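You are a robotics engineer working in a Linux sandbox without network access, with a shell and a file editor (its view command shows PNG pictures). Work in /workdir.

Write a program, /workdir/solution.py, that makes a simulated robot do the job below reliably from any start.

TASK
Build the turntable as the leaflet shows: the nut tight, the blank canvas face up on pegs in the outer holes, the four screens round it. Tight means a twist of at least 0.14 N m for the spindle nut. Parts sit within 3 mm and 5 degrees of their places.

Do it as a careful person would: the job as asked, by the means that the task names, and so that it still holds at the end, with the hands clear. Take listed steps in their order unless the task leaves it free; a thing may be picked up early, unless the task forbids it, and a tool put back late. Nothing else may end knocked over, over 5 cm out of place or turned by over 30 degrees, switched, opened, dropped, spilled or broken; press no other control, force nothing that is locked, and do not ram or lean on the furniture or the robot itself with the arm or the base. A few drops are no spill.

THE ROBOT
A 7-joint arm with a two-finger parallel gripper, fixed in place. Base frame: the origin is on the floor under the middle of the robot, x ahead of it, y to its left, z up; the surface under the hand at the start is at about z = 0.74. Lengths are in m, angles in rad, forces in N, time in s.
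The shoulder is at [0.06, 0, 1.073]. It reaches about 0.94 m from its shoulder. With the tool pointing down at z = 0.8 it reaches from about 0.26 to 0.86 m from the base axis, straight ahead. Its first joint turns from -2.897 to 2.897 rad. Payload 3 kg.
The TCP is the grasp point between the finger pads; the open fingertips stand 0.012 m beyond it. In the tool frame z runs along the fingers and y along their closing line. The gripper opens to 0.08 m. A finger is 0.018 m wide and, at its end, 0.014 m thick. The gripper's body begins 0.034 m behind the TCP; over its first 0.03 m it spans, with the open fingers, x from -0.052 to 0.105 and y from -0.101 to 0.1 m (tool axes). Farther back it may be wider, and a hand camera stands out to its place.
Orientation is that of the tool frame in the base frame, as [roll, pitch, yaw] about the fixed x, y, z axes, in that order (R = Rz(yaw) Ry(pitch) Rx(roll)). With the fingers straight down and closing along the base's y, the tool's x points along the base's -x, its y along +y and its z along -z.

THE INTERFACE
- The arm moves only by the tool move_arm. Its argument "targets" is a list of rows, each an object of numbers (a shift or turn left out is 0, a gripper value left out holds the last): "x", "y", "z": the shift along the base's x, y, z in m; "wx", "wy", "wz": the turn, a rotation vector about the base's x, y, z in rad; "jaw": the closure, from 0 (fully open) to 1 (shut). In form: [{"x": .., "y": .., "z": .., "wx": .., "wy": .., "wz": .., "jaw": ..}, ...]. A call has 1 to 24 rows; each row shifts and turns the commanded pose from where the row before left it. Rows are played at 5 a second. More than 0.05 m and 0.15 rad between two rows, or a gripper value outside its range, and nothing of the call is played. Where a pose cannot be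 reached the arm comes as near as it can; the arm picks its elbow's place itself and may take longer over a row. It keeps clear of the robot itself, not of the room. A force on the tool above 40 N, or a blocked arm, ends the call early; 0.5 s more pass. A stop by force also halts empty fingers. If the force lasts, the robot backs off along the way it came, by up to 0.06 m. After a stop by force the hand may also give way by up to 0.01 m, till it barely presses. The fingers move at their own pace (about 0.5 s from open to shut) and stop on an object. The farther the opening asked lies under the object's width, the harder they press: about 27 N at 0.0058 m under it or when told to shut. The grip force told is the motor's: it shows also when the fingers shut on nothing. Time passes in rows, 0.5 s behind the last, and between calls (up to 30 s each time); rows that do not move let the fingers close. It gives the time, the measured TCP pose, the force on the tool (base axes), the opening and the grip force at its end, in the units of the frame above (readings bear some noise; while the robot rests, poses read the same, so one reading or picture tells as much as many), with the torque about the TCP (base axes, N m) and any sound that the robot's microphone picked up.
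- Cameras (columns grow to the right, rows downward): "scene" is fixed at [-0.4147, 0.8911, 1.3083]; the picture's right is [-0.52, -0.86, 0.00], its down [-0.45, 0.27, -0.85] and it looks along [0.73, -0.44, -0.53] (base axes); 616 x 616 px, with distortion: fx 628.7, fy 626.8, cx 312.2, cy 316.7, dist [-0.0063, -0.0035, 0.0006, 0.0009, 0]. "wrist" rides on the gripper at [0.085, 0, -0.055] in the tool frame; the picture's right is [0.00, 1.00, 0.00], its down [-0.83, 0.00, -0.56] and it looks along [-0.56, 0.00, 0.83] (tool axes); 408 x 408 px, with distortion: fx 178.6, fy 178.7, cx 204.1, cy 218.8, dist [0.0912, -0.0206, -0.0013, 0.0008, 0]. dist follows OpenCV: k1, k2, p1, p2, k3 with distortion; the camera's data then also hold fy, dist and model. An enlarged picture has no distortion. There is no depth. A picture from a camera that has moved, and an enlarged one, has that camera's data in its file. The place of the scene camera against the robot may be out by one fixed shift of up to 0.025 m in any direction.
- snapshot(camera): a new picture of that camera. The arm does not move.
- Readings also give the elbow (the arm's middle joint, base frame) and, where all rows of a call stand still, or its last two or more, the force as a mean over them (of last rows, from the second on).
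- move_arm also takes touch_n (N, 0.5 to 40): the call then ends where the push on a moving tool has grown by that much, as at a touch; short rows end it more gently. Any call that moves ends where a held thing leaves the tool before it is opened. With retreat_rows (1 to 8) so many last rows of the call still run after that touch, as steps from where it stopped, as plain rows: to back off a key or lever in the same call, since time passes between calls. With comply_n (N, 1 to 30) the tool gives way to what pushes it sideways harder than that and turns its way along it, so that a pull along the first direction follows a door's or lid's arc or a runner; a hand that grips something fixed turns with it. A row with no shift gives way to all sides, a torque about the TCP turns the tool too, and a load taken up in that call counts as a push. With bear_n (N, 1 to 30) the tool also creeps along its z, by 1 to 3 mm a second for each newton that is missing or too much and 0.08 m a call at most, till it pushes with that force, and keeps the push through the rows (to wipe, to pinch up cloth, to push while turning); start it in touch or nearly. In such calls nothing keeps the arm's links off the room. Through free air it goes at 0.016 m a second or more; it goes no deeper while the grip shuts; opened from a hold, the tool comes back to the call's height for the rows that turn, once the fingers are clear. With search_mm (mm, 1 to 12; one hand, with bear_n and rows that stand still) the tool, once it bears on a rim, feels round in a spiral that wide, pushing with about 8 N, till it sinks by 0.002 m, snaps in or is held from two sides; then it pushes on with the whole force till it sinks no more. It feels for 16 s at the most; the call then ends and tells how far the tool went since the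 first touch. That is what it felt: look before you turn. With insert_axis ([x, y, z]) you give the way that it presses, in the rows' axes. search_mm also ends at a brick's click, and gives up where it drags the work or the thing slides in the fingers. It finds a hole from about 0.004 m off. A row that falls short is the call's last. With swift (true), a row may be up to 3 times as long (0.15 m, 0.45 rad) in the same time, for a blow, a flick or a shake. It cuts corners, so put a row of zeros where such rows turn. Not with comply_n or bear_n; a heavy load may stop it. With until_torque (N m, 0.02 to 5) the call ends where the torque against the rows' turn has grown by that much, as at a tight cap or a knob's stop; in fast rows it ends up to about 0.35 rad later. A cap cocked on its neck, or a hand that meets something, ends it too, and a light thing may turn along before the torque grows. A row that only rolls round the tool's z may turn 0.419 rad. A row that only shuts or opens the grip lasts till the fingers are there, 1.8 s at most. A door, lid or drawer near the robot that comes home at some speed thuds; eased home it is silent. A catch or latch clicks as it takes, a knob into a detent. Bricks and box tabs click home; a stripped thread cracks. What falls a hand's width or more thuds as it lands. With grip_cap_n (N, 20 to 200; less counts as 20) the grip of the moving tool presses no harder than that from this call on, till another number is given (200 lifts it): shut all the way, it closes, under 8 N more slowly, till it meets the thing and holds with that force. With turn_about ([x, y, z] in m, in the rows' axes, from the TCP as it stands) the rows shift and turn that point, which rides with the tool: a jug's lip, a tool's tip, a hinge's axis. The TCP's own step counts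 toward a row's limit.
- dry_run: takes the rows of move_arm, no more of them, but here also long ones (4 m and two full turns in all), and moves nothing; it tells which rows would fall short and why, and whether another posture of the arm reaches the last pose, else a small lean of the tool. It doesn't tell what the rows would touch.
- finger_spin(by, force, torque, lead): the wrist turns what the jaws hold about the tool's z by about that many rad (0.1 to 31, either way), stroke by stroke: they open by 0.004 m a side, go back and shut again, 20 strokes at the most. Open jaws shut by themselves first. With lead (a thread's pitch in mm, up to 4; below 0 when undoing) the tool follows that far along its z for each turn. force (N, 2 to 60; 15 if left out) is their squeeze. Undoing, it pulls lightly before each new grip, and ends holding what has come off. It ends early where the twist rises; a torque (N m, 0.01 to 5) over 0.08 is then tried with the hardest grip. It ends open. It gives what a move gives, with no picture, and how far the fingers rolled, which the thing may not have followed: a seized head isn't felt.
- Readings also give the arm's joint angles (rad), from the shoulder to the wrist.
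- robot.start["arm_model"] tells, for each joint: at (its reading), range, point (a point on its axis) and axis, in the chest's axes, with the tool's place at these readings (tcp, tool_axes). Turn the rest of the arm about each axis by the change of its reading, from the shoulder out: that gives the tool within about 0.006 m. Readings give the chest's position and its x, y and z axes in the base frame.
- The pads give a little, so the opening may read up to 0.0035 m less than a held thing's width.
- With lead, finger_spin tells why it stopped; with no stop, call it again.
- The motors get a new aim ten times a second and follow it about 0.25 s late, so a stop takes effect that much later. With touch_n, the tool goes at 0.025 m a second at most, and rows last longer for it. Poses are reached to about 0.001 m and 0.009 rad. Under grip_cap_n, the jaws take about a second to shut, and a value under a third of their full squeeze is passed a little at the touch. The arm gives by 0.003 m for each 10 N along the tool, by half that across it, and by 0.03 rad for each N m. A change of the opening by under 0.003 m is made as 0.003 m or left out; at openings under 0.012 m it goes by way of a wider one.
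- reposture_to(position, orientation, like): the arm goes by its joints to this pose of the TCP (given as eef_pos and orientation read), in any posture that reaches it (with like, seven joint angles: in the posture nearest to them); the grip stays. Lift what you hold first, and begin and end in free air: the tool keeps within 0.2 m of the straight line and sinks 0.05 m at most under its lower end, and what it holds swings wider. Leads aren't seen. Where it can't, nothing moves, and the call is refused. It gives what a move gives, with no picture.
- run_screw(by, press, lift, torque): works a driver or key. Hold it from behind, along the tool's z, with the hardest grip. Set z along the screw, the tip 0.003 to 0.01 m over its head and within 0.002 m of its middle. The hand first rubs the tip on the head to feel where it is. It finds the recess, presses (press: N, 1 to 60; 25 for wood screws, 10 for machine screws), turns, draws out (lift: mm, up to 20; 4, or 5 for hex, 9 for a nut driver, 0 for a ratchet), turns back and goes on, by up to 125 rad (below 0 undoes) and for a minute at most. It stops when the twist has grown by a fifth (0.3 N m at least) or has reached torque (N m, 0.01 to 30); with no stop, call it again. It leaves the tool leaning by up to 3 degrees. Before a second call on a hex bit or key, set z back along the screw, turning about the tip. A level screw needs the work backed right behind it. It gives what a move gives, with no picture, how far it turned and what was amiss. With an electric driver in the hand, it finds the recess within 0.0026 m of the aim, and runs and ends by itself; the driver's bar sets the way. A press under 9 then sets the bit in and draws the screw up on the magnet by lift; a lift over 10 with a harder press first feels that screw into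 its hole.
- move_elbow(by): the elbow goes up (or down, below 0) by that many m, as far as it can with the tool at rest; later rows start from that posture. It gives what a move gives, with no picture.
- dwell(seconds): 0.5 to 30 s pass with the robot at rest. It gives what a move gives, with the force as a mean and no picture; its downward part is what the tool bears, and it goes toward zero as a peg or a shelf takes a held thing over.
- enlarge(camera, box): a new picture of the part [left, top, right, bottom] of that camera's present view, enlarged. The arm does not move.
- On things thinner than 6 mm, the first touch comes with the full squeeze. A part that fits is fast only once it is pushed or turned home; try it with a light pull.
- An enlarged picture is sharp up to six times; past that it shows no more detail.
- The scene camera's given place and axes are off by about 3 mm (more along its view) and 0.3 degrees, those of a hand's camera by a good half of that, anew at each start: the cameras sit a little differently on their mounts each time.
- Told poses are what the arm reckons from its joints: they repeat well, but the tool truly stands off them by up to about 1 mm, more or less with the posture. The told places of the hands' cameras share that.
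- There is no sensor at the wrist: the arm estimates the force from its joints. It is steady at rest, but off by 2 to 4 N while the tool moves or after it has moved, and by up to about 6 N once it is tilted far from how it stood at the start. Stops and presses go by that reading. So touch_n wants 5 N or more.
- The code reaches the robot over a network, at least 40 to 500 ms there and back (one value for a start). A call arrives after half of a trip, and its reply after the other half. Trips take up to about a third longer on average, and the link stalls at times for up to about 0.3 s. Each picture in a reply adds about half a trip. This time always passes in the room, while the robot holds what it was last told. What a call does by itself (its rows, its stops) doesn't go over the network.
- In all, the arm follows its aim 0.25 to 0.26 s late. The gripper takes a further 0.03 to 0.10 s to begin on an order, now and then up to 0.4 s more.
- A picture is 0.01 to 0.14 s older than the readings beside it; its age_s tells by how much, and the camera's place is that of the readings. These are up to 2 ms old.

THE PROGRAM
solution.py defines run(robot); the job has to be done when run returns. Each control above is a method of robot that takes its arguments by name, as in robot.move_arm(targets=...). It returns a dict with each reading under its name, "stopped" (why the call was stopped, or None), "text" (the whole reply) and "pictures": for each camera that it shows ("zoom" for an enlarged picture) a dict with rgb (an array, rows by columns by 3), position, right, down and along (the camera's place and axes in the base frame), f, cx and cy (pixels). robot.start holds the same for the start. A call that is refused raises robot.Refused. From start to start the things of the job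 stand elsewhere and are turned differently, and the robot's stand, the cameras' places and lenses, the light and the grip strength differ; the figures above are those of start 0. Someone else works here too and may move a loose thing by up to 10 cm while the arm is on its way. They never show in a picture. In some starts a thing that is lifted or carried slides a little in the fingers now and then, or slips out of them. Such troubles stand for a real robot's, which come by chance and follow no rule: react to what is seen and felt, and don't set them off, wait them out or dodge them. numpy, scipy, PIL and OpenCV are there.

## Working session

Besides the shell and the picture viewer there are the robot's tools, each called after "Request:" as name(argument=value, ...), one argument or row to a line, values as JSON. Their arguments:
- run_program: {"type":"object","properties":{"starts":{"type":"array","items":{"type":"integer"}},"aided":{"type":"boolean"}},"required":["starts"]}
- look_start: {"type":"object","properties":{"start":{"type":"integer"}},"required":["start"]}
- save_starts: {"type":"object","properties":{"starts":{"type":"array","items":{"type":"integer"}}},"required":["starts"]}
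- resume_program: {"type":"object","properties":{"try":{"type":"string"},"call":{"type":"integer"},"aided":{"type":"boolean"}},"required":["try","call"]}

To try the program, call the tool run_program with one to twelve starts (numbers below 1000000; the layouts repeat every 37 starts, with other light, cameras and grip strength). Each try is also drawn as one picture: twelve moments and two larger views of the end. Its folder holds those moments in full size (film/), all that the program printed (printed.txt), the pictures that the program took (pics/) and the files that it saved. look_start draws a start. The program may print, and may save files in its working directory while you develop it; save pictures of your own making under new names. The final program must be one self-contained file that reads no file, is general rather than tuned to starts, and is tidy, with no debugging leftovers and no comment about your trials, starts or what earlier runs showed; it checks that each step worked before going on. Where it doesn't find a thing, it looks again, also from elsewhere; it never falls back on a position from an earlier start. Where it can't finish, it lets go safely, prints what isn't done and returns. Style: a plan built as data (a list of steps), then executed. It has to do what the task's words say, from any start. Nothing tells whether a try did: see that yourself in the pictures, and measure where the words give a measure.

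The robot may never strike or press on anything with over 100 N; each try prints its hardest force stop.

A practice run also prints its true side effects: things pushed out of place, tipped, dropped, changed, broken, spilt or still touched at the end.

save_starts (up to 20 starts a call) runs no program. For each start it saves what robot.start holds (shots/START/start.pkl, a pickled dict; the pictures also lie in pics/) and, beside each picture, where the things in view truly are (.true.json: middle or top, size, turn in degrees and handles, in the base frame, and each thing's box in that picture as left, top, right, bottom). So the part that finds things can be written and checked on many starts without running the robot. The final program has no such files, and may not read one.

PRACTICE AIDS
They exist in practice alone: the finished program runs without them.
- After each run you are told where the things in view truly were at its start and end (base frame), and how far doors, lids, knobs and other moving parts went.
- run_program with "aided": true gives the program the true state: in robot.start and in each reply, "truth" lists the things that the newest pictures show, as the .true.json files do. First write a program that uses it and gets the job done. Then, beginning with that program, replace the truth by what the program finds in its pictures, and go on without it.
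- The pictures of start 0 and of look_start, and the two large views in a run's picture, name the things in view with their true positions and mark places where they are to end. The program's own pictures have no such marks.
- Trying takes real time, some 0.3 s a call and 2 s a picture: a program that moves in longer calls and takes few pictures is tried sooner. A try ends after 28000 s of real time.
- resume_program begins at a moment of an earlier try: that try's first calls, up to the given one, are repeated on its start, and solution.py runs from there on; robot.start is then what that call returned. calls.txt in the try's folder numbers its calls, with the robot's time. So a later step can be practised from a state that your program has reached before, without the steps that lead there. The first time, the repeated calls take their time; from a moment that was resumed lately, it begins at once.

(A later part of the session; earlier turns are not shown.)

Request:
run_program(
  starts=[393,394,395,396,397,398,399,400,401,402],
)

```text
start 393: the program ran to its end; ended at 1072 s after 617 calls; force stops 0; side effects: none; picture: runs/067_start393/film.png
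truly, at the start (base frame, m): turntable base middle [0.553, 0.2, 0.776], turned -90.0 degrees; slide ring middle [0.517, -0.023, 0.746], turned -147.0 degrees; hub middle [0.598, 0.0, 0.756], turned 103.0 degrees; yellow arm middle [0.491, -0.134, 0.747], turned -3.0 degrees; orange arm middle [0.507, -0.262, 0.747], turned -42.0 degrees; brass collar middle [0.394, -0.04, 0.744], turned -173.0 degrees; canvas peg middle [0.734, 0.066, 0.763], turned 68.0 degrees; canvas peg middle [0.751, -0.042, 0.763], turned 171.0 degrees; canvas peg middle [0.703, -0.073, 0.763], turned 20.0 degrees; canvas peg middle [0.747, -0.174, 0.763], turned -125.0 degrees; blank canvas middle [0.548, 0.445, 0.798], turned -90.0 degrees; splash screen middle [0.548, 0.659, 0.799], turned 0.0 degrees; splash screen middle [0.548, 0.627, 0.799], turned 0.0 degrees; splash screen middle [0.548, 0.593, 0.799], turned 0.0 degrees; splash screen middle [0.548, 0.563, 0.799], turned 0.0 degrees; spindle nut middle [0.743, -0.292, 0.748], turned 136.0 degrees
truly, at the end (base frame, m): turntable base middle [0.553, 0.2, 0.776], turned -90.0 degrees; yellow arm middle [0.553, 0.2, 0.787], turned -2.0 degrees; orange arm middle [0.552, 0.2, 0.787], turned 89.0 degrees; canvas peg middle [0.554, 0.28, 0.804], turned 172.0 degrees; canvas peg middle [0.473, 0.204, 0.804], turned 154.0 degrees; canvas peg middle [0.633, 0.197, 0.804], turned 33.0 degrees; canvas peg middle [0.55, 0.12, 0.804], turned -51.0 degrees; blank canvas middle [0.553, 0.2, 0.822], turned 179.0 degrees; splash screen middle [0.429, 0.201, 0.807], turned 90.0 degrees; splash screen middle [0.553, 0.076, 0.807], turned 0.0 degrees; splash screen middle [0.554, 0.324, 0.807], turned 0.0 degrees; splash screen middle [0.677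, 0.201, 0.807], turned 90.0 degrees; leaflet middle [0.904, 0.137, 0.873], turned -85.0 degrees

start 394: the program ran to its end; ended at 1196 s after 772 calls; force stops 0; side effects: none; picture: runs/067_start394/film.png
truly, at the start (base frame, m): turntable base middle [0.51, 0.006, 0.776], turned -89.0 degrees; slide ring middle [0.348, -0.179, 0.746], turned -72.0 degrees; hub middle [0.439, -0.242, 0.756], turned -90.0 degrees; yellow arm middle [0.465, -0.343, 0.747], turned 2.0 degrees; orange arm middle [0.435, -0.419, 0.747], turned 175.0 degrees; brass collar middle [0.528, -0.23, 0.744], turned -89.0 degrees; canvas peg middle [0.493, -0.177, 0.763], turned -124.0 degrees; canvas peg middle [0.357, -0.291, 0.763], turned 0.0 degrees; canvas peg middle [0.78, -0.336, 0.763], turned -89.0 degrees; canvas peg middle [0.602, -0.482, 0.763], turned 173.0 degrees; blank canvas middle [0.498, 0.245, 0.798], turned -90.0 degrees; splash screen middle [0.498, 0.459, 0.799], turned 0.0 degrees; splash screen middle [0.498, 0.427, 0.799], turned 0.0 degrees; splash screen middle [0.498, 0.393, 0.799], turned 0.0 degrees; splash screen middle [0.498, 0.363, 0.799], turned 0.0 degrees; spindle nut middle [0.363, -0.481, 0.748], turned -84.0 degrees
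truly, at the end (base frame, m): turntable base middle [0.51, 0.006, 0.776], turned -89.0 degrees; yellow arm middle [0.51, 0.006, 0.787], turned 0.0 degrees; orange arm middle [0.511, 0.005, 0.787], turned -90.0 degrees; canvas peg middle [0.59, 0.006, 0.804], turned -64.0 degrees; canvas peg middle [0.51, -0.075, 0.804], turned 105.0 degrees; canvas peg middle [0.51, 0.085, 0.804], turned -135.0 degrees; canvas peg middle [0.43, 0.005, 0.804], turned 143.0 degrees; blank canvas middle [0.511, 0.005, 0.822], turned -180.0 degrees; splash screen middle [0.386, 0.005, 0.807], turned -89.0 degrees; splash screen middle [0.634, 0.008, 0.807], turned 91.0 degrees; splash screen middle [0.51, 0.13, 0.807], turned 1.0 degrees; splash screen middle [0.511, -0.118, 0.807], turned 1.0 degrees; leaflet middle [0.806, 0.126, 0.873], turned -86.0 degrees
slide ring on the spindle: the slide ring is not where it was
screen 1 in its slots: the screen 1 slid in the fingers
screen 2 in its slots: the screen 2 slid in the fingers

start 395: the program ran to its end; ended at 1049 s after 643 calls; force stops 0; side effects: none; picture: runs/067_start395/film.png
truly, at the start (base frame, m): turntable base middle [0.285, 0.497, 0.776], turned -45.0 degrees; slide ring middle [0.184, 0.35, 0.746], turned -42.0 degrees; hub middle [0.448, 0.351, 0.756], turned 154.0 degrees; yellow arm middle [0.375, 0.216, 0.747], turned -82.0 degrees; orange arm middle [0.576, 0.245, 0.747], turned 127.0 degrees; brass collar middle [0.512, 0.067, 0.744], turned -16.0 degrees; canvas peg middle [0.608, 0.458, 0.763], turned -89.0 degrees; canvas peg middle [0.658, 0.44, 0.763], turned -136.0 degrees; canvas peg middle [0.598, 0.333, 0.772], turned -45.0 degrees; canvas peg middle [0.58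, 0.284, 0.752], turned 7.0 degrees; blank canvas middle [0.108, 0.667, 0.798], turned -45.0 degrees; splash screen middle [-0.043, 0.818, 0.799], turned 45.0 degrees; splash screen middle [-0.02, 0.795, 0.799], turned 45.0 degrees; splash screen middle [0.004, 0.771, 0.799], turned 45.0 degrees; splash screen middle [0.025, 0.75, 0.799], turned 45.0 degrees; spindle nut middle [0.474, 0.145, 0.748], turned -30.0 degrees
truly, at the end (base frame, m): turntable base middle [0.285, 0.497, 0.776], turned -45.0 degrees; yellow arm middle [0.285, 0.497, 0.787], turned -43.0 degrees; orange arm middle [0.285, 0.497, 0.787], turned 47.0 degrees; canvas peg middle [0.23, 0.439, 0.804], turned 152.0 degrees; canvas peg middle [0.339, 0.556, 0.804], turned -150.0 degrees; canvas peg middle [0.227, 0.552, 0.804], turned -56.0 degrees; canvas peg middle [0.343, 0.442, 0.804], turned -157.0 degrees; blank canvas middle [0.285, 0.498, 0.822], turned -133.0 degrees; splash screen middle [0.197, 0.41, 0.807], turned 135.0 degrees; splash screen middle [0.373, 0.584, 0.807], turned 135.0 degrees; splash screen middle [0.373, 0.41, 0.807], turned 45.0 degrees; splash screen middle [0.197, 0.585, 0.807], turned 45.0 degrees; leaflet middle [0.452, 0.789, 0.873], turned -33.0 degrees

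start 396: the program ran to its end; ended at 989 s after 634 calls; force stops 0; side effects: none; picture: runs/067_start396/film.png
truly, at the start (base frame, m): turntable base middle [0.391, 0.462, 0.776], turned -45.0 degrees; slide ring middle [0.438, 0.23, 0.746], turned 105.0 degrees; hub middle [0.671, 0.027, 0.756], turned 22.0 degrees; yellow arm middle [0.553, 0.248, 0.747], turned 48.0 degrees; orange arm middle [0.618, 0.147, 0.747], turned 61.0 degrees; brass collar middle [0.468, 0.145, 0.744], turned 77.0 degrees; canvas peg middle [0.509, 0.303, 0.763], turned 129.0 degrees; canvas peg middle [0.665, 0.336, 0.772], turned -45.0 degrees; canvas peg middle [0.697, 0.424, 0.763], turned -113.0 degrees; canvas peg middle [0.804, 0.289, 0.763], turned 173.0 degrees; blank canvas middle [0.214, 0.631, 0.798], turned -45.0 degrees; splash screen middle [0.063, 0.783, 0.799], turned 45.0 degrees; splash screen middle [0.086, 0.76, 0.799], turned 45.0 degrees; splash screen middle [0.11, 0.736, 0.799], turned 45.0 degrees; splash screen middle [0.131, 0.715, 0.799], turned 45.0 degrees; spindle nut middle [0.806, 0.204, 0.748], turned 17.0 degrees
truly, at the end (base frame, m): turntable base middle [0.391, 0.462, 0.776], turned -45.0 degrees; hub middle [0.391, 0.462, 0.782], turned 135.0 degrees; yellow arm middle [0.391, 0.462, 0.787], turned 45.0 degrees; orange arm middle [0.391, 0.461, 0.787], turned 134.0 degrees; canvas peg middle [0.447, 0.404, 0.804], turned 143.0 degrees; canvas peg middle [0.334, 0.405, 0.804], turned 1.0 degrees; canvas peg middle [0.447, 0.518, 0.804], turned -113.0 degrees; canvas peg middle [0.335, 0.519, 0.804], turned -128.0 degrees; blank canvas middle [0.391, 0.462, 0.822], turned -135.0 degrees; splash screen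 middle [0.303, 0.374, 0.807], turned 135.0 degrees; splash screen middle [0.479, 0.375, 0.807], turned 45.0 degrees; splash screen middle [0.303, 0.55, 0.807], turned 45.0 degrees; splash screen middle [0.478, 0.549, 0.807], turned 135.0 degrees; leaflet middle [0.586, 0.694, 0.873], turned -41.0 degrees

start 397: the program ran to its end; ended at 1022 s after 640 calls; force stops 0; side effects: none; picture: runs/067_start397/film.png
truly, at the start (base frame, m): turntable base middle [0.374, 0.389, 0.776], turned -45.0 degrees; slide ring middle [0.461, 0.166, 0.746], turned -31.0 degrees; hub middle [0.763, 0.085, 0.756], turned -117.0 degrees; yellow arm middle [0.683, 0.317, 0.747], turned -38.0 degrees; orange arm middle [0.582, 0.18, 0.747], turned 147.0 degrees; brass collar middle [0.869, 0.188, 0.744], turned 153.0 degrees; canvas peg middle [0.432, 0.177, 0.763], turned 53.0 degrees; canvas peg middle [0.528, 0.12, 0.763], turned -118.0 degrees; canvas peg middle [0.654, 0.205, 0.752], turned -111.0 degrees; canvas peg middle [0.564, -0.017, 0.763], turned -154.0 degrees; blank canvas middle [0.214, 0.561, 0.798], turned -45.0 degrees; splash screen middle [0.063, 0.712, 0.799], turned 45.0 degrees; splash screen middle [0.086, 0.689, 0.799], turned 45.0 degrees; splash screen middle [0.11, 0.665, 0.799], turned 45.0 degrees; splash screen middle [0.131, 0.644, 0.799], turned 45.0 degrees; spindle nut middle [0.648, 0.005, 0.748], turned -179.0 degrees
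truly, at the end (base frame, m): turntable base middle [0.374, 0.389, 0.776], turned -45.0 degrees; slide ring middle [0.374, 0.389, 0.76], turned 14.0 degrees; hub middle [0.374, 0.389, 0.782], turned -45.0 degrees; yellow arm middle [0.374, 0.389, 0.787], turned -45.0 degrees; orange arm middle [0.374, 0.389, 0.787], turned 46.0 degrees; canvas peg middle [0.317, 0.446, 0.804], turned 82.0 degrees; canvas peg middle [0.318, 0.332, 0.804], turned -71.0 degrees; canvas peg middle [0.429, 0.446, 0.804], turned -171.0 degrees; canvas peg middle [0.43, 0.332, 0.804], turned -64.0 degrees; blank canvas middle [0.374, 0.389, 0.822], turned -134.0 degrees; splash screen middle [0.287, 0.301, 0.807], turned -45.0 degrees; splash screen middle [0.462, 0.302, 0.807], turned 45.0 degrees; splash screen middle [0.286, 0.477, 0.807], turned 45.0 degrees; splash screen middle [0.461, 0.477, 0.807], turned 135.0 degrees; leaflet middle [0.629, 0.615, 0.873], turned -46.0 degrees

start 398: the program ran to its end; ended at 1081 s after 670 calls; force stops 0; side effects: none; picture: runs/067_start398/film.png
truly, at the start (base frame, m): turntable base middle [0.323, 0.474, 0.776], turned -42.0 degrees; slide ring middle [0.635, 0.463, 0.746], turned 96.0 degrees; hub middle [0.674, 0.181, 0.756], turned 6.0 degrees; yellow arm middle [0.479, 0.318, 0.747], turned 42.0 degrees; orange arm middle [0.549, 0.207, 0.747], turned 32.0 degrees; brass collar middle [0.587, 0.15, 0.744], turned 111.0 degrees; canvas peg middle [0.551, 0.524, 0.763], turned -30.0 degrees; canvas peg middle [0.556, 0.304, 0.763], turned 37.0 degrees; canvas peg middle [0.668, 0.333, 0.772], turned -45.0 degrees; canvas peg middle [0.793, 0.386, 0.763], turned 85.0 degrees; blank canvas middle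 [0.179, 0.667, 0.798], turned -45.0 degrees; splash screen middle [0.028, 0.818, 0.799], turned 45.0 degrees; splash screen middle [0.05, 0.795, 0.799], turned 45.0 degrees; splash screen middle [0.074, 0.771, 0.799], turned 45.0 degrees; splash screen middle [0.095, 0.75, 0.799], turned 45.0 degrees; spindle nut middle [0.611, 0.027, 0.748], turned -101.0 degrees
truly, at the end (base frame, m): turntable base middle [0.323, 0.474, 0.776], turned -42.0 degrees; yellow arm middle [0.323, 0.474, 0.787], turned 47.0 degrees; orange arm middle [0.323, 0.474, 0.787], turned 136.0 degrees; canvas peg middle [0.377, 0.533, 0.804], turned 18.0 degrees; canvas peg middle [0.381, 0.418, 0.804], turned 89.0 degrees; canvas peg middle [0.269, 0.415, 0.804], turned 0.0 degrees; canvas peg middle [0.265, 0.529, 0.804], turned -169.0 degrees; blank canvas middle [0.323, 0.474, 0.822], turned -133.0 degrees; splash screen middle [0.241, 0.381, 0.807], turned 138.0 degrees; splash screen middle [0.405, 0.566, 0.807], turned 138.0 degrees; splash screen middle [0.416, 0.392, 0.807], turned 48.0 degrees; splash screen middle [0.23, 0.556, 0.807], turned 48.0 degrees; leaflet middle [0.603, 0.741, 0.873], turned -44.0 degrees
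peg 1 in an outer hole: the peg 1 is not where it was

start 399: the program ran to its end; ended at 976 s after 656 calls; force stops 0; side effects: none; picture: runs/067_start399/film.png
truly, at the start (base frame, m): turntable base middle [0.302, 0.427, 0.776], turned 44.0 degrees; slide ring middle [0.381, 0.218, 0.746], turned 19.0 degrees; hub middle [0.472, 0.281, 0.756], turned 83.0 degrees; yellow arm middle [0.51, 0.199, 0.747], turned 46.0 degrees; orange arm middle [0.59, 0.092, 0.747], turned 152.0 degrees; brass collar middle [0.677, 0.113, 0.744], turned 112.0 degrees; canvas peg middle [0.522, 0.394, 0.763], turned 84.0 degrees; canvas peg middle [0.595, 0.336, 0.772], turned -45.0 degrees; canvas peg middle [0.69, 0.33, 0.752], turned -40.0 degrees; canvas peg middle [0.735, 0.291, 0.763], turned -135.0 degrees; blank canvas middle [0.144, 0.631, 0.798], turned -45.0 degrees; splash screen middle [-0.008, 0.783, 0.799], turned 45.0 degrees; splash screen middle [0.015, 0.76, 0.799], turned 45.0 degrees; splash screen middle [0.039, 0.736, 0.799], turned 45.0 degrees; splash screen middle [0.06, 0.715, 0.799], turned 45.0 degrees; spindle nut middle [0.638, 0.171, 0.748], turned 126.0 degrees
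truly, at the end (base frame, m): turntable base middle [0.302, 0.426, 0.776], turned 44.0 degrees; yellow arm middle [0.302, 0.426, 0.787], turned 43.0 degrees; orange arm middle [0.302, 0.426, 0.787], turned 133.0 degrees; canvas peg middle [0.243, 0.372, 0.804], turned 142.0 degrees; canvas peg middle [0.248, 0.485, 0.804], turned -2.0 degrees; canvas peg middle [0.36, 0.482, 0.804], turned 151.0 degrees; canvas peg middle [0.356, 0.367, 0.804], turned -122.0 degrees; blank canvas middle [0.301, 0.426, 0.822], turned -137.0 degrees; splash screen middle [0.212, 0.341, 0.807], turned 134.0 degrees; splash screen middle [0.388, 0.337, 0.807], turned 44.0 degrees; splash screen middle [0.215, 0.515, 0.807], turned 44.0 degrees; splash screen middle [0.391, 0.513, 0.807], turned -46.0 degrees; leaflet middle [0.539, 0.687, 0.873], turned -57.0 degrees

start 400: the program ran to its end; ended at 958 s after 634 calls; force stops 0; side effects: none; picture: runs/067_start400/film.png
truly, at the start (base frame, m): turntable base middle [0.365, 0.505, 0.776], turned -43.0 degrees; slide ring middle [0.444, 0.253, 0.746], turned 78.0 degrees; hub middle [0.543, 0.102, 0.756], turned -164.0 degrees; yellow arm middle [0.523, 0.238, 0.747], turned 39.0 degrees; orange arm middle [0.654, 0.169, 0.747], turned -44.0 degrees; brass collar middle [0.698, 0.431, 0.744], turned 15.0 degrees; canvas peg middle [0.488, 0.317, 0.763], turned 149.0 degrees; canvas peg middle [0.553, 0.363, 0.763], turned 171.0 degrees; canvas peg middle [0.729, 0.317, 0.763], turned 106.0 degrees; canvas peg middle [0.857, 0.264, 0.763], turned -172.0 degrees; blank canvas middle [0.179, 0.667, 0.798], turned -45.0 degrees; splash screen middle [0.028, 0.818, 0.799], turned 45.0 degrees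; splash screen middle [0.05, 0.795, 0.799], turned 45.0 degrees; splash screen middle [0.074, 0.771, 0.799], turned 45.0 degrees; splash screen middle [0.095, 0.75, 0.799], turned 45.0 degrees; spindle nut middle [0.75, 0.237, 0.748], turned 26.0 degrees
truly, at the end (base frame, m): turntable base middle [0.365, 0.505, 0.776], turned -43.0 degrees; yellow arm middle [0.365, 0.506, 0.787], turned 48.0 degrees; orange arm middle [0.365, 0.505, 0.787], turned 137.0 degrees; canvas peg middle [0.311, 0.446, 0.804], turned 167.0 degrees; canvas peg middle [0.419, 0.565, 0.804], turned -141.0 degrees; canvas peg middle [0.424, 0.451, 0.804], turned -161.0 degrees; canvas peg middle [0.306, 0.56, 0.804], turned 25.0 degrees; blank canvas middle [0.366, 0.506, 0.822], turned -132.0 degrees; splash screen middle [0.457, 0.422, 0.807], turned 47.0 degrees; splash screen middle [0.281, 0.415, 0.807], turned 137.0 degrees; splash screen middle [0.275, 0.59, 0.807], turned 47.0 degrees; splash screen middle [0.449, 0.597, 0.807], turned 137.0 degrees; leaflet middle [0.544, 0.766, 0.873], turned -47.0 degrees

start 401: the program ran to its end; ended at 996 s after 686 calls; force stops 0; side effects: none; picture: runs/067_start401/film.png
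truly, at the start (base frame, m): turntable base middle [0.635, -0.025, 0.776], turned 0.0 degrees; slide ring middle [0.573, -0.232, 0.746], turned -61.0 degrees; hub middle [0.663, -0.217, 0.756], turned -179.0 degrees; yellow arm middle [0.579, -0.331, 0.747], turned -21.0 degrees; orange arm middle [0.746, -0.528, 0.747], turned -7.0 degrees; brass collar middle [0.501, -0.503, 0.744], turned -168.0 degrees; canvas peg middle [0.498, -0.236, 0.763], turned 54.0 degrees; canvas peg middle [0.758, -0.283, 0.772], turned -90.0 degrees; canvas peg middle [0.758, -0.337, 0.772], turned -90.0 degrees; canvas peg middle [0.86, -0.391, 0.763], turned -136.0 degrees; blank canvas middle [0.648, 0.245, 0.798], turned -90.0 degrees; splash screen middle [0.648, 0.459, 0.799], turned 0.0 degrees; splash screen middle [0.648, 0.427, 0.799], turned 0.0 degrees; splash screen middle [0.648, 0.393, 0.799], turned 0.0 degrees; splash screen middle [0.648, 0.363, 0.799], turned 0.0 degrees; spindle nut middle [0.698, -0.449, 0.748], turned 157.0 degrees
truly, at the end (base frame, m): turntable base middle [0.635, -0.025, 0.776], turned 0.0 degrees; slide ring middle [0.635, -0.025, 0.76], turned -136.0 degrees; hub middle [0.635, -0.025, 0.782], turned 180.0 degrees; yellow arm middle [0.635, -0.025, 0.787], turned 0.0 degrees; orange arm middle [0.635, -0.025, 0.787], turned 89.0 degrees; canvas peg middle [0.554, -0.025, 0.804], turned 26.0 degrees; canvas peg middle [0.633, -0.105, 0.804], turned -3.0 degrees; canvas peg middle [0.715, -0.024, 0.804], turned -135.0 degrees; canvas peg middle [0.635, 0.056, 0.804], turned -171.0 degrees; blank canvas middle [0.635, -0.026, 0.822], turned -180.0 degrees; splash screen middle [0.511, -0.024, 0.807], turned 90.0 degrees; splash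 screen middle [0.759, -0.024, 0.807], turned 90.0 degrees; splash screen middle [0.635, -0.149, 0.807], turned 0.0 degrees; splash screen middle [0.634, 0.1, 0.807], turned 0.0 degrees; leaflet middle [0.927, 0.086, 0.873], turned -92.0 degrees
slide ring on the spindle: a move ended early: stopped in row 4: the held thing left the tool; the commanded pose is now the measured one

start 402: the program ran to its end; ended at 1344 s after 935 calls; force stops 0; side effects: none; picture: runs/067_start402/film.png
truly, at the start (base frame, m): turntable base middle [0.413, 0.431, 0.776], turned -136.0 degrees; slide ring middle [0.445, 0.156, 0.746], turned -122.0 degrees; hub middle [0.51, 0.236, 0.756], turned -126.0 degrees; yellow arm middle [0.543, 0.112, 0.747], turned 33.0 degrees; orange arm middle [0.614, 0.08, 0.747], turned 43.0 degrees; brass collar middle [0.593, -0.023, 0.744], turned 11.0 degrees; canvas peg middle [0.676, 0.341, 0.763], turned 21.0 degrees; canvas peg middle [0.714, 0.287, 0.752], turned 137.0 degrees; canvas peg middle [0.77, 0.277, 0.752], turned 135.0 degrees; canvas peg middle [0.708, 0.017, 0.763], turned -5.0 degrees; blank canvas middle [0.214, 0.561, 0.798], turned -45.0 degrees; splash screen middle [0.063, 0.712, 0.799], turned 45.0 degrees; splash screen middle [0.086, 0.689, 0.799], turned 45.0 degrees; splash screen middle [0.11, 0.665, 0.799], turned 45.0 degrees; splash screen middle [0.131, 0.644, 0.799], turned 45.0 degrees; spindle nut middle [0.764, 0.12, 0.748], turned -126.0 degrees
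truly, at the end (base frame, m): turntable base middle [0.413, 0.431, 0.776], turned -136.0 degrees; slide ring middle [0.413, 0.431, 0.76], turned -120.0 degrees; hub middle [0.413, 0.431, 0.782], turned 134.0 degrees; yellow arm middle [0.413, 0.43, 0.787], turned 44.0 degrees; orange arm middle [0.413, 0.43, 0.787], turned 133.0 degrees; canvas peg middle [0.468, 0.371, 0.804], turned 20.0 degrees; canvas peg middle [0.358, 0.489, 0.804], turned -70.0 degrees; canvas peg middle [0.47, 0.486, 0.804], turned -118.0 degrees; canvas peg middle [0.355, 0.375, 0.804], turned -5.0 degrees; blank canvas middle [0.413, 0.43, 0.822], turned -136.0 degrees; splash screen middle [0.324, 0.344, 0.807], turned 134.0 degrees; splash screen middle [0.326, 0.519, 0.807], turned 44.0 degrees; splash screen middle [0.5, 0.343, 0.807], turned 44.0 degrees; splash screen middle [0.502, 0.518, 0.807], turned -46.0 degrees; leaflet middle [0.655, 0.6, 0.873], turned -39.0 degrees
slide ring on the spindle: the slide ring has left the fingers
slide ring on the spindle: the slide ring has left the fingers
collar on the cross: a move ended early: the held thing left the tool; the commanded pose is now the measured one
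screen 2 in its slots: the screen 2 slid in the fingers
```

```bash
cd /workdir && cmp solution.py /tmp/final.py && echo same && wc -l solution.py && python -c "import ast;ast.parse(open('solution.py').read())" && grep -nE "open\(|pickle|truth|imwrite|\.save\(|np\.load|json|DEBUG|debug|start [0-9]|trial" solution.py | head; ls -d runs/067_*; ls runs/067_start402
```

```text
same
2161 solution.py
1403:        trials, others = [replace(thing)], self.around(thing)
1405:            trials.append(replace(thing))
1406:            snap(trials[1], pictures, others, within, 3 * DEG * (spread[5] > 0.05), blur=3.5)
1407:        shares = [fit_resting(trial, pictures, spread, others) for trial in trials]
1410:        self.shift_all(self.group_of(thing), trials[np.argmax(shares)].pose @ inv(thing.pose))
1718:        trials = [Thing(thing.name, thing.shape, seat)]
1719:        picture = self.arm.picture(corners(trials[0]) if play else extent(trials[0]))
1720:        others = [t for t in self.around(trials[0]) if t is not thing]
1722:            trials.append(replace(trials[0]))
1723:            snap(trials[1], [picture], others, play, play * 8, blur=2.5)
runs/067_start393
runs/067_start394
runs/067_start395
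runs/067_start396
runs/067_start397
runs/067_start398
runs/067_start399
runs/067_start400
runs/067_start401
runs/067_start402
calls.txt
film
film.png
pics
printed.txt
solution.py
```

View /workdir/runs/067_start402/film.png

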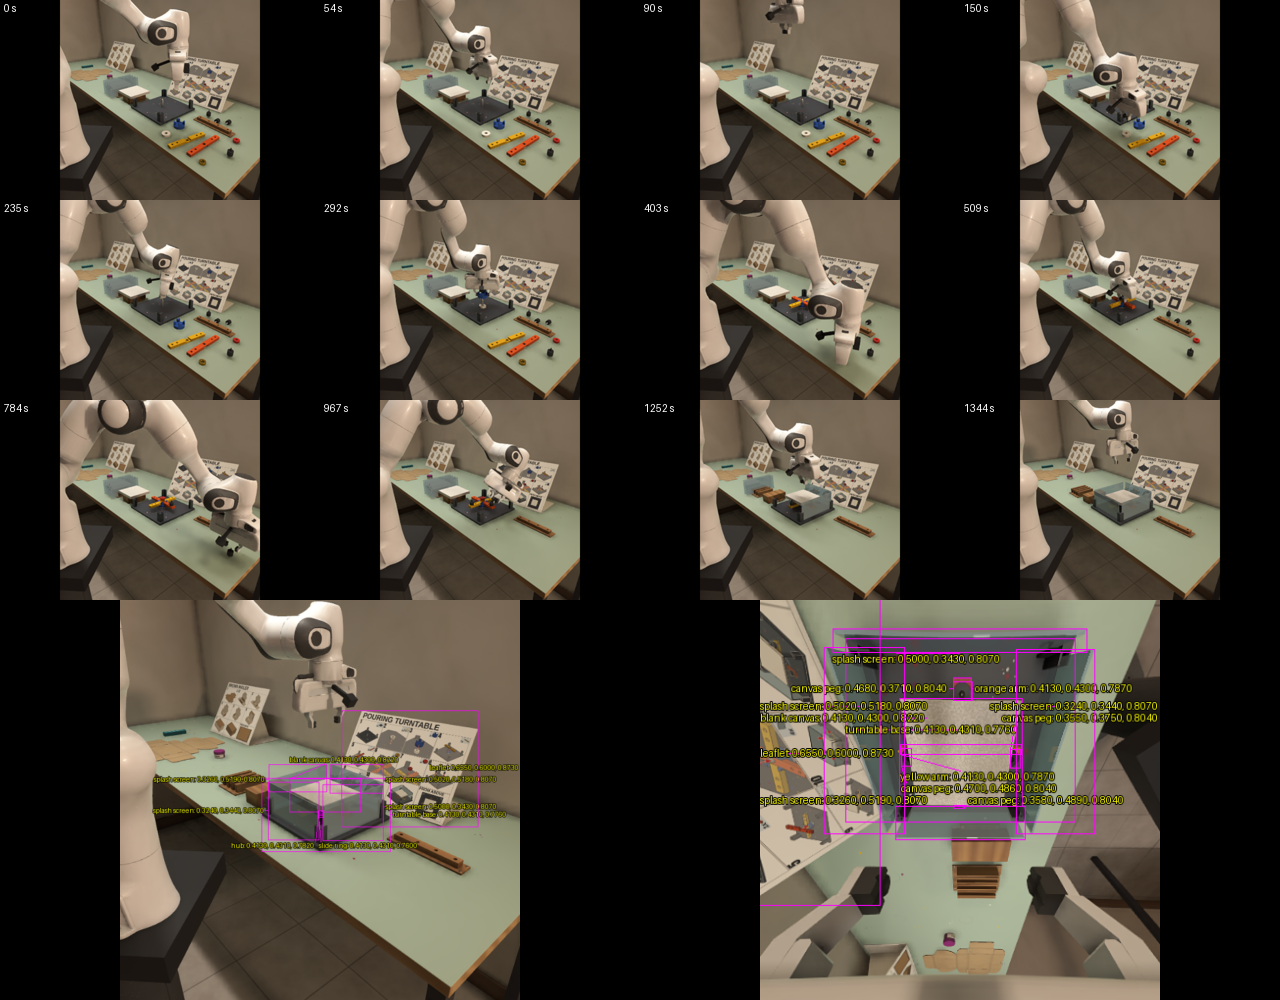

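```bash
cd /workdir && cmp solution.py runs/067_start402/solution.py && echo same_as_run; grep -nE "open\(|pickle|truth|imwrite|\.save\(|np\.load|json|DEBUG|debug" solution.py; for d in runs/067_*; do echo "== $d"; cat $d/printed.txt | tail -n 12; done
```

```text
same_as_run
== runs/067_start393
== runs/067_start394
slide ring on the spindle: the slide ring is not where it was
screen 1 in its slots: the screen 1 slid in the fingers
screen 2 in its slots: the screen 2 slid in the fingers
== runs/067_start395
== runs/067_start396
== runs/067_start397
== runs/067_start398
peg 1 in an outer hole: the peg 1 is not where it was
== runs/067_start399
== runs/067_start400
== runs/067_start401
slide ring on the spindle: a move ended early: stopped in row 4: the held thing left the tool; the commanded pose is now the measured one
== runs/067_start402
slide ring on the spindle: the slide ring has left the fingers
slide ring on the spindle: the slide ring has left the fingers
collar on the cross: a move ended early: the held thing left the tool; the commanded pose is now the measured one
screen 2 in its slots: the screen 2 slid in the fingers
```

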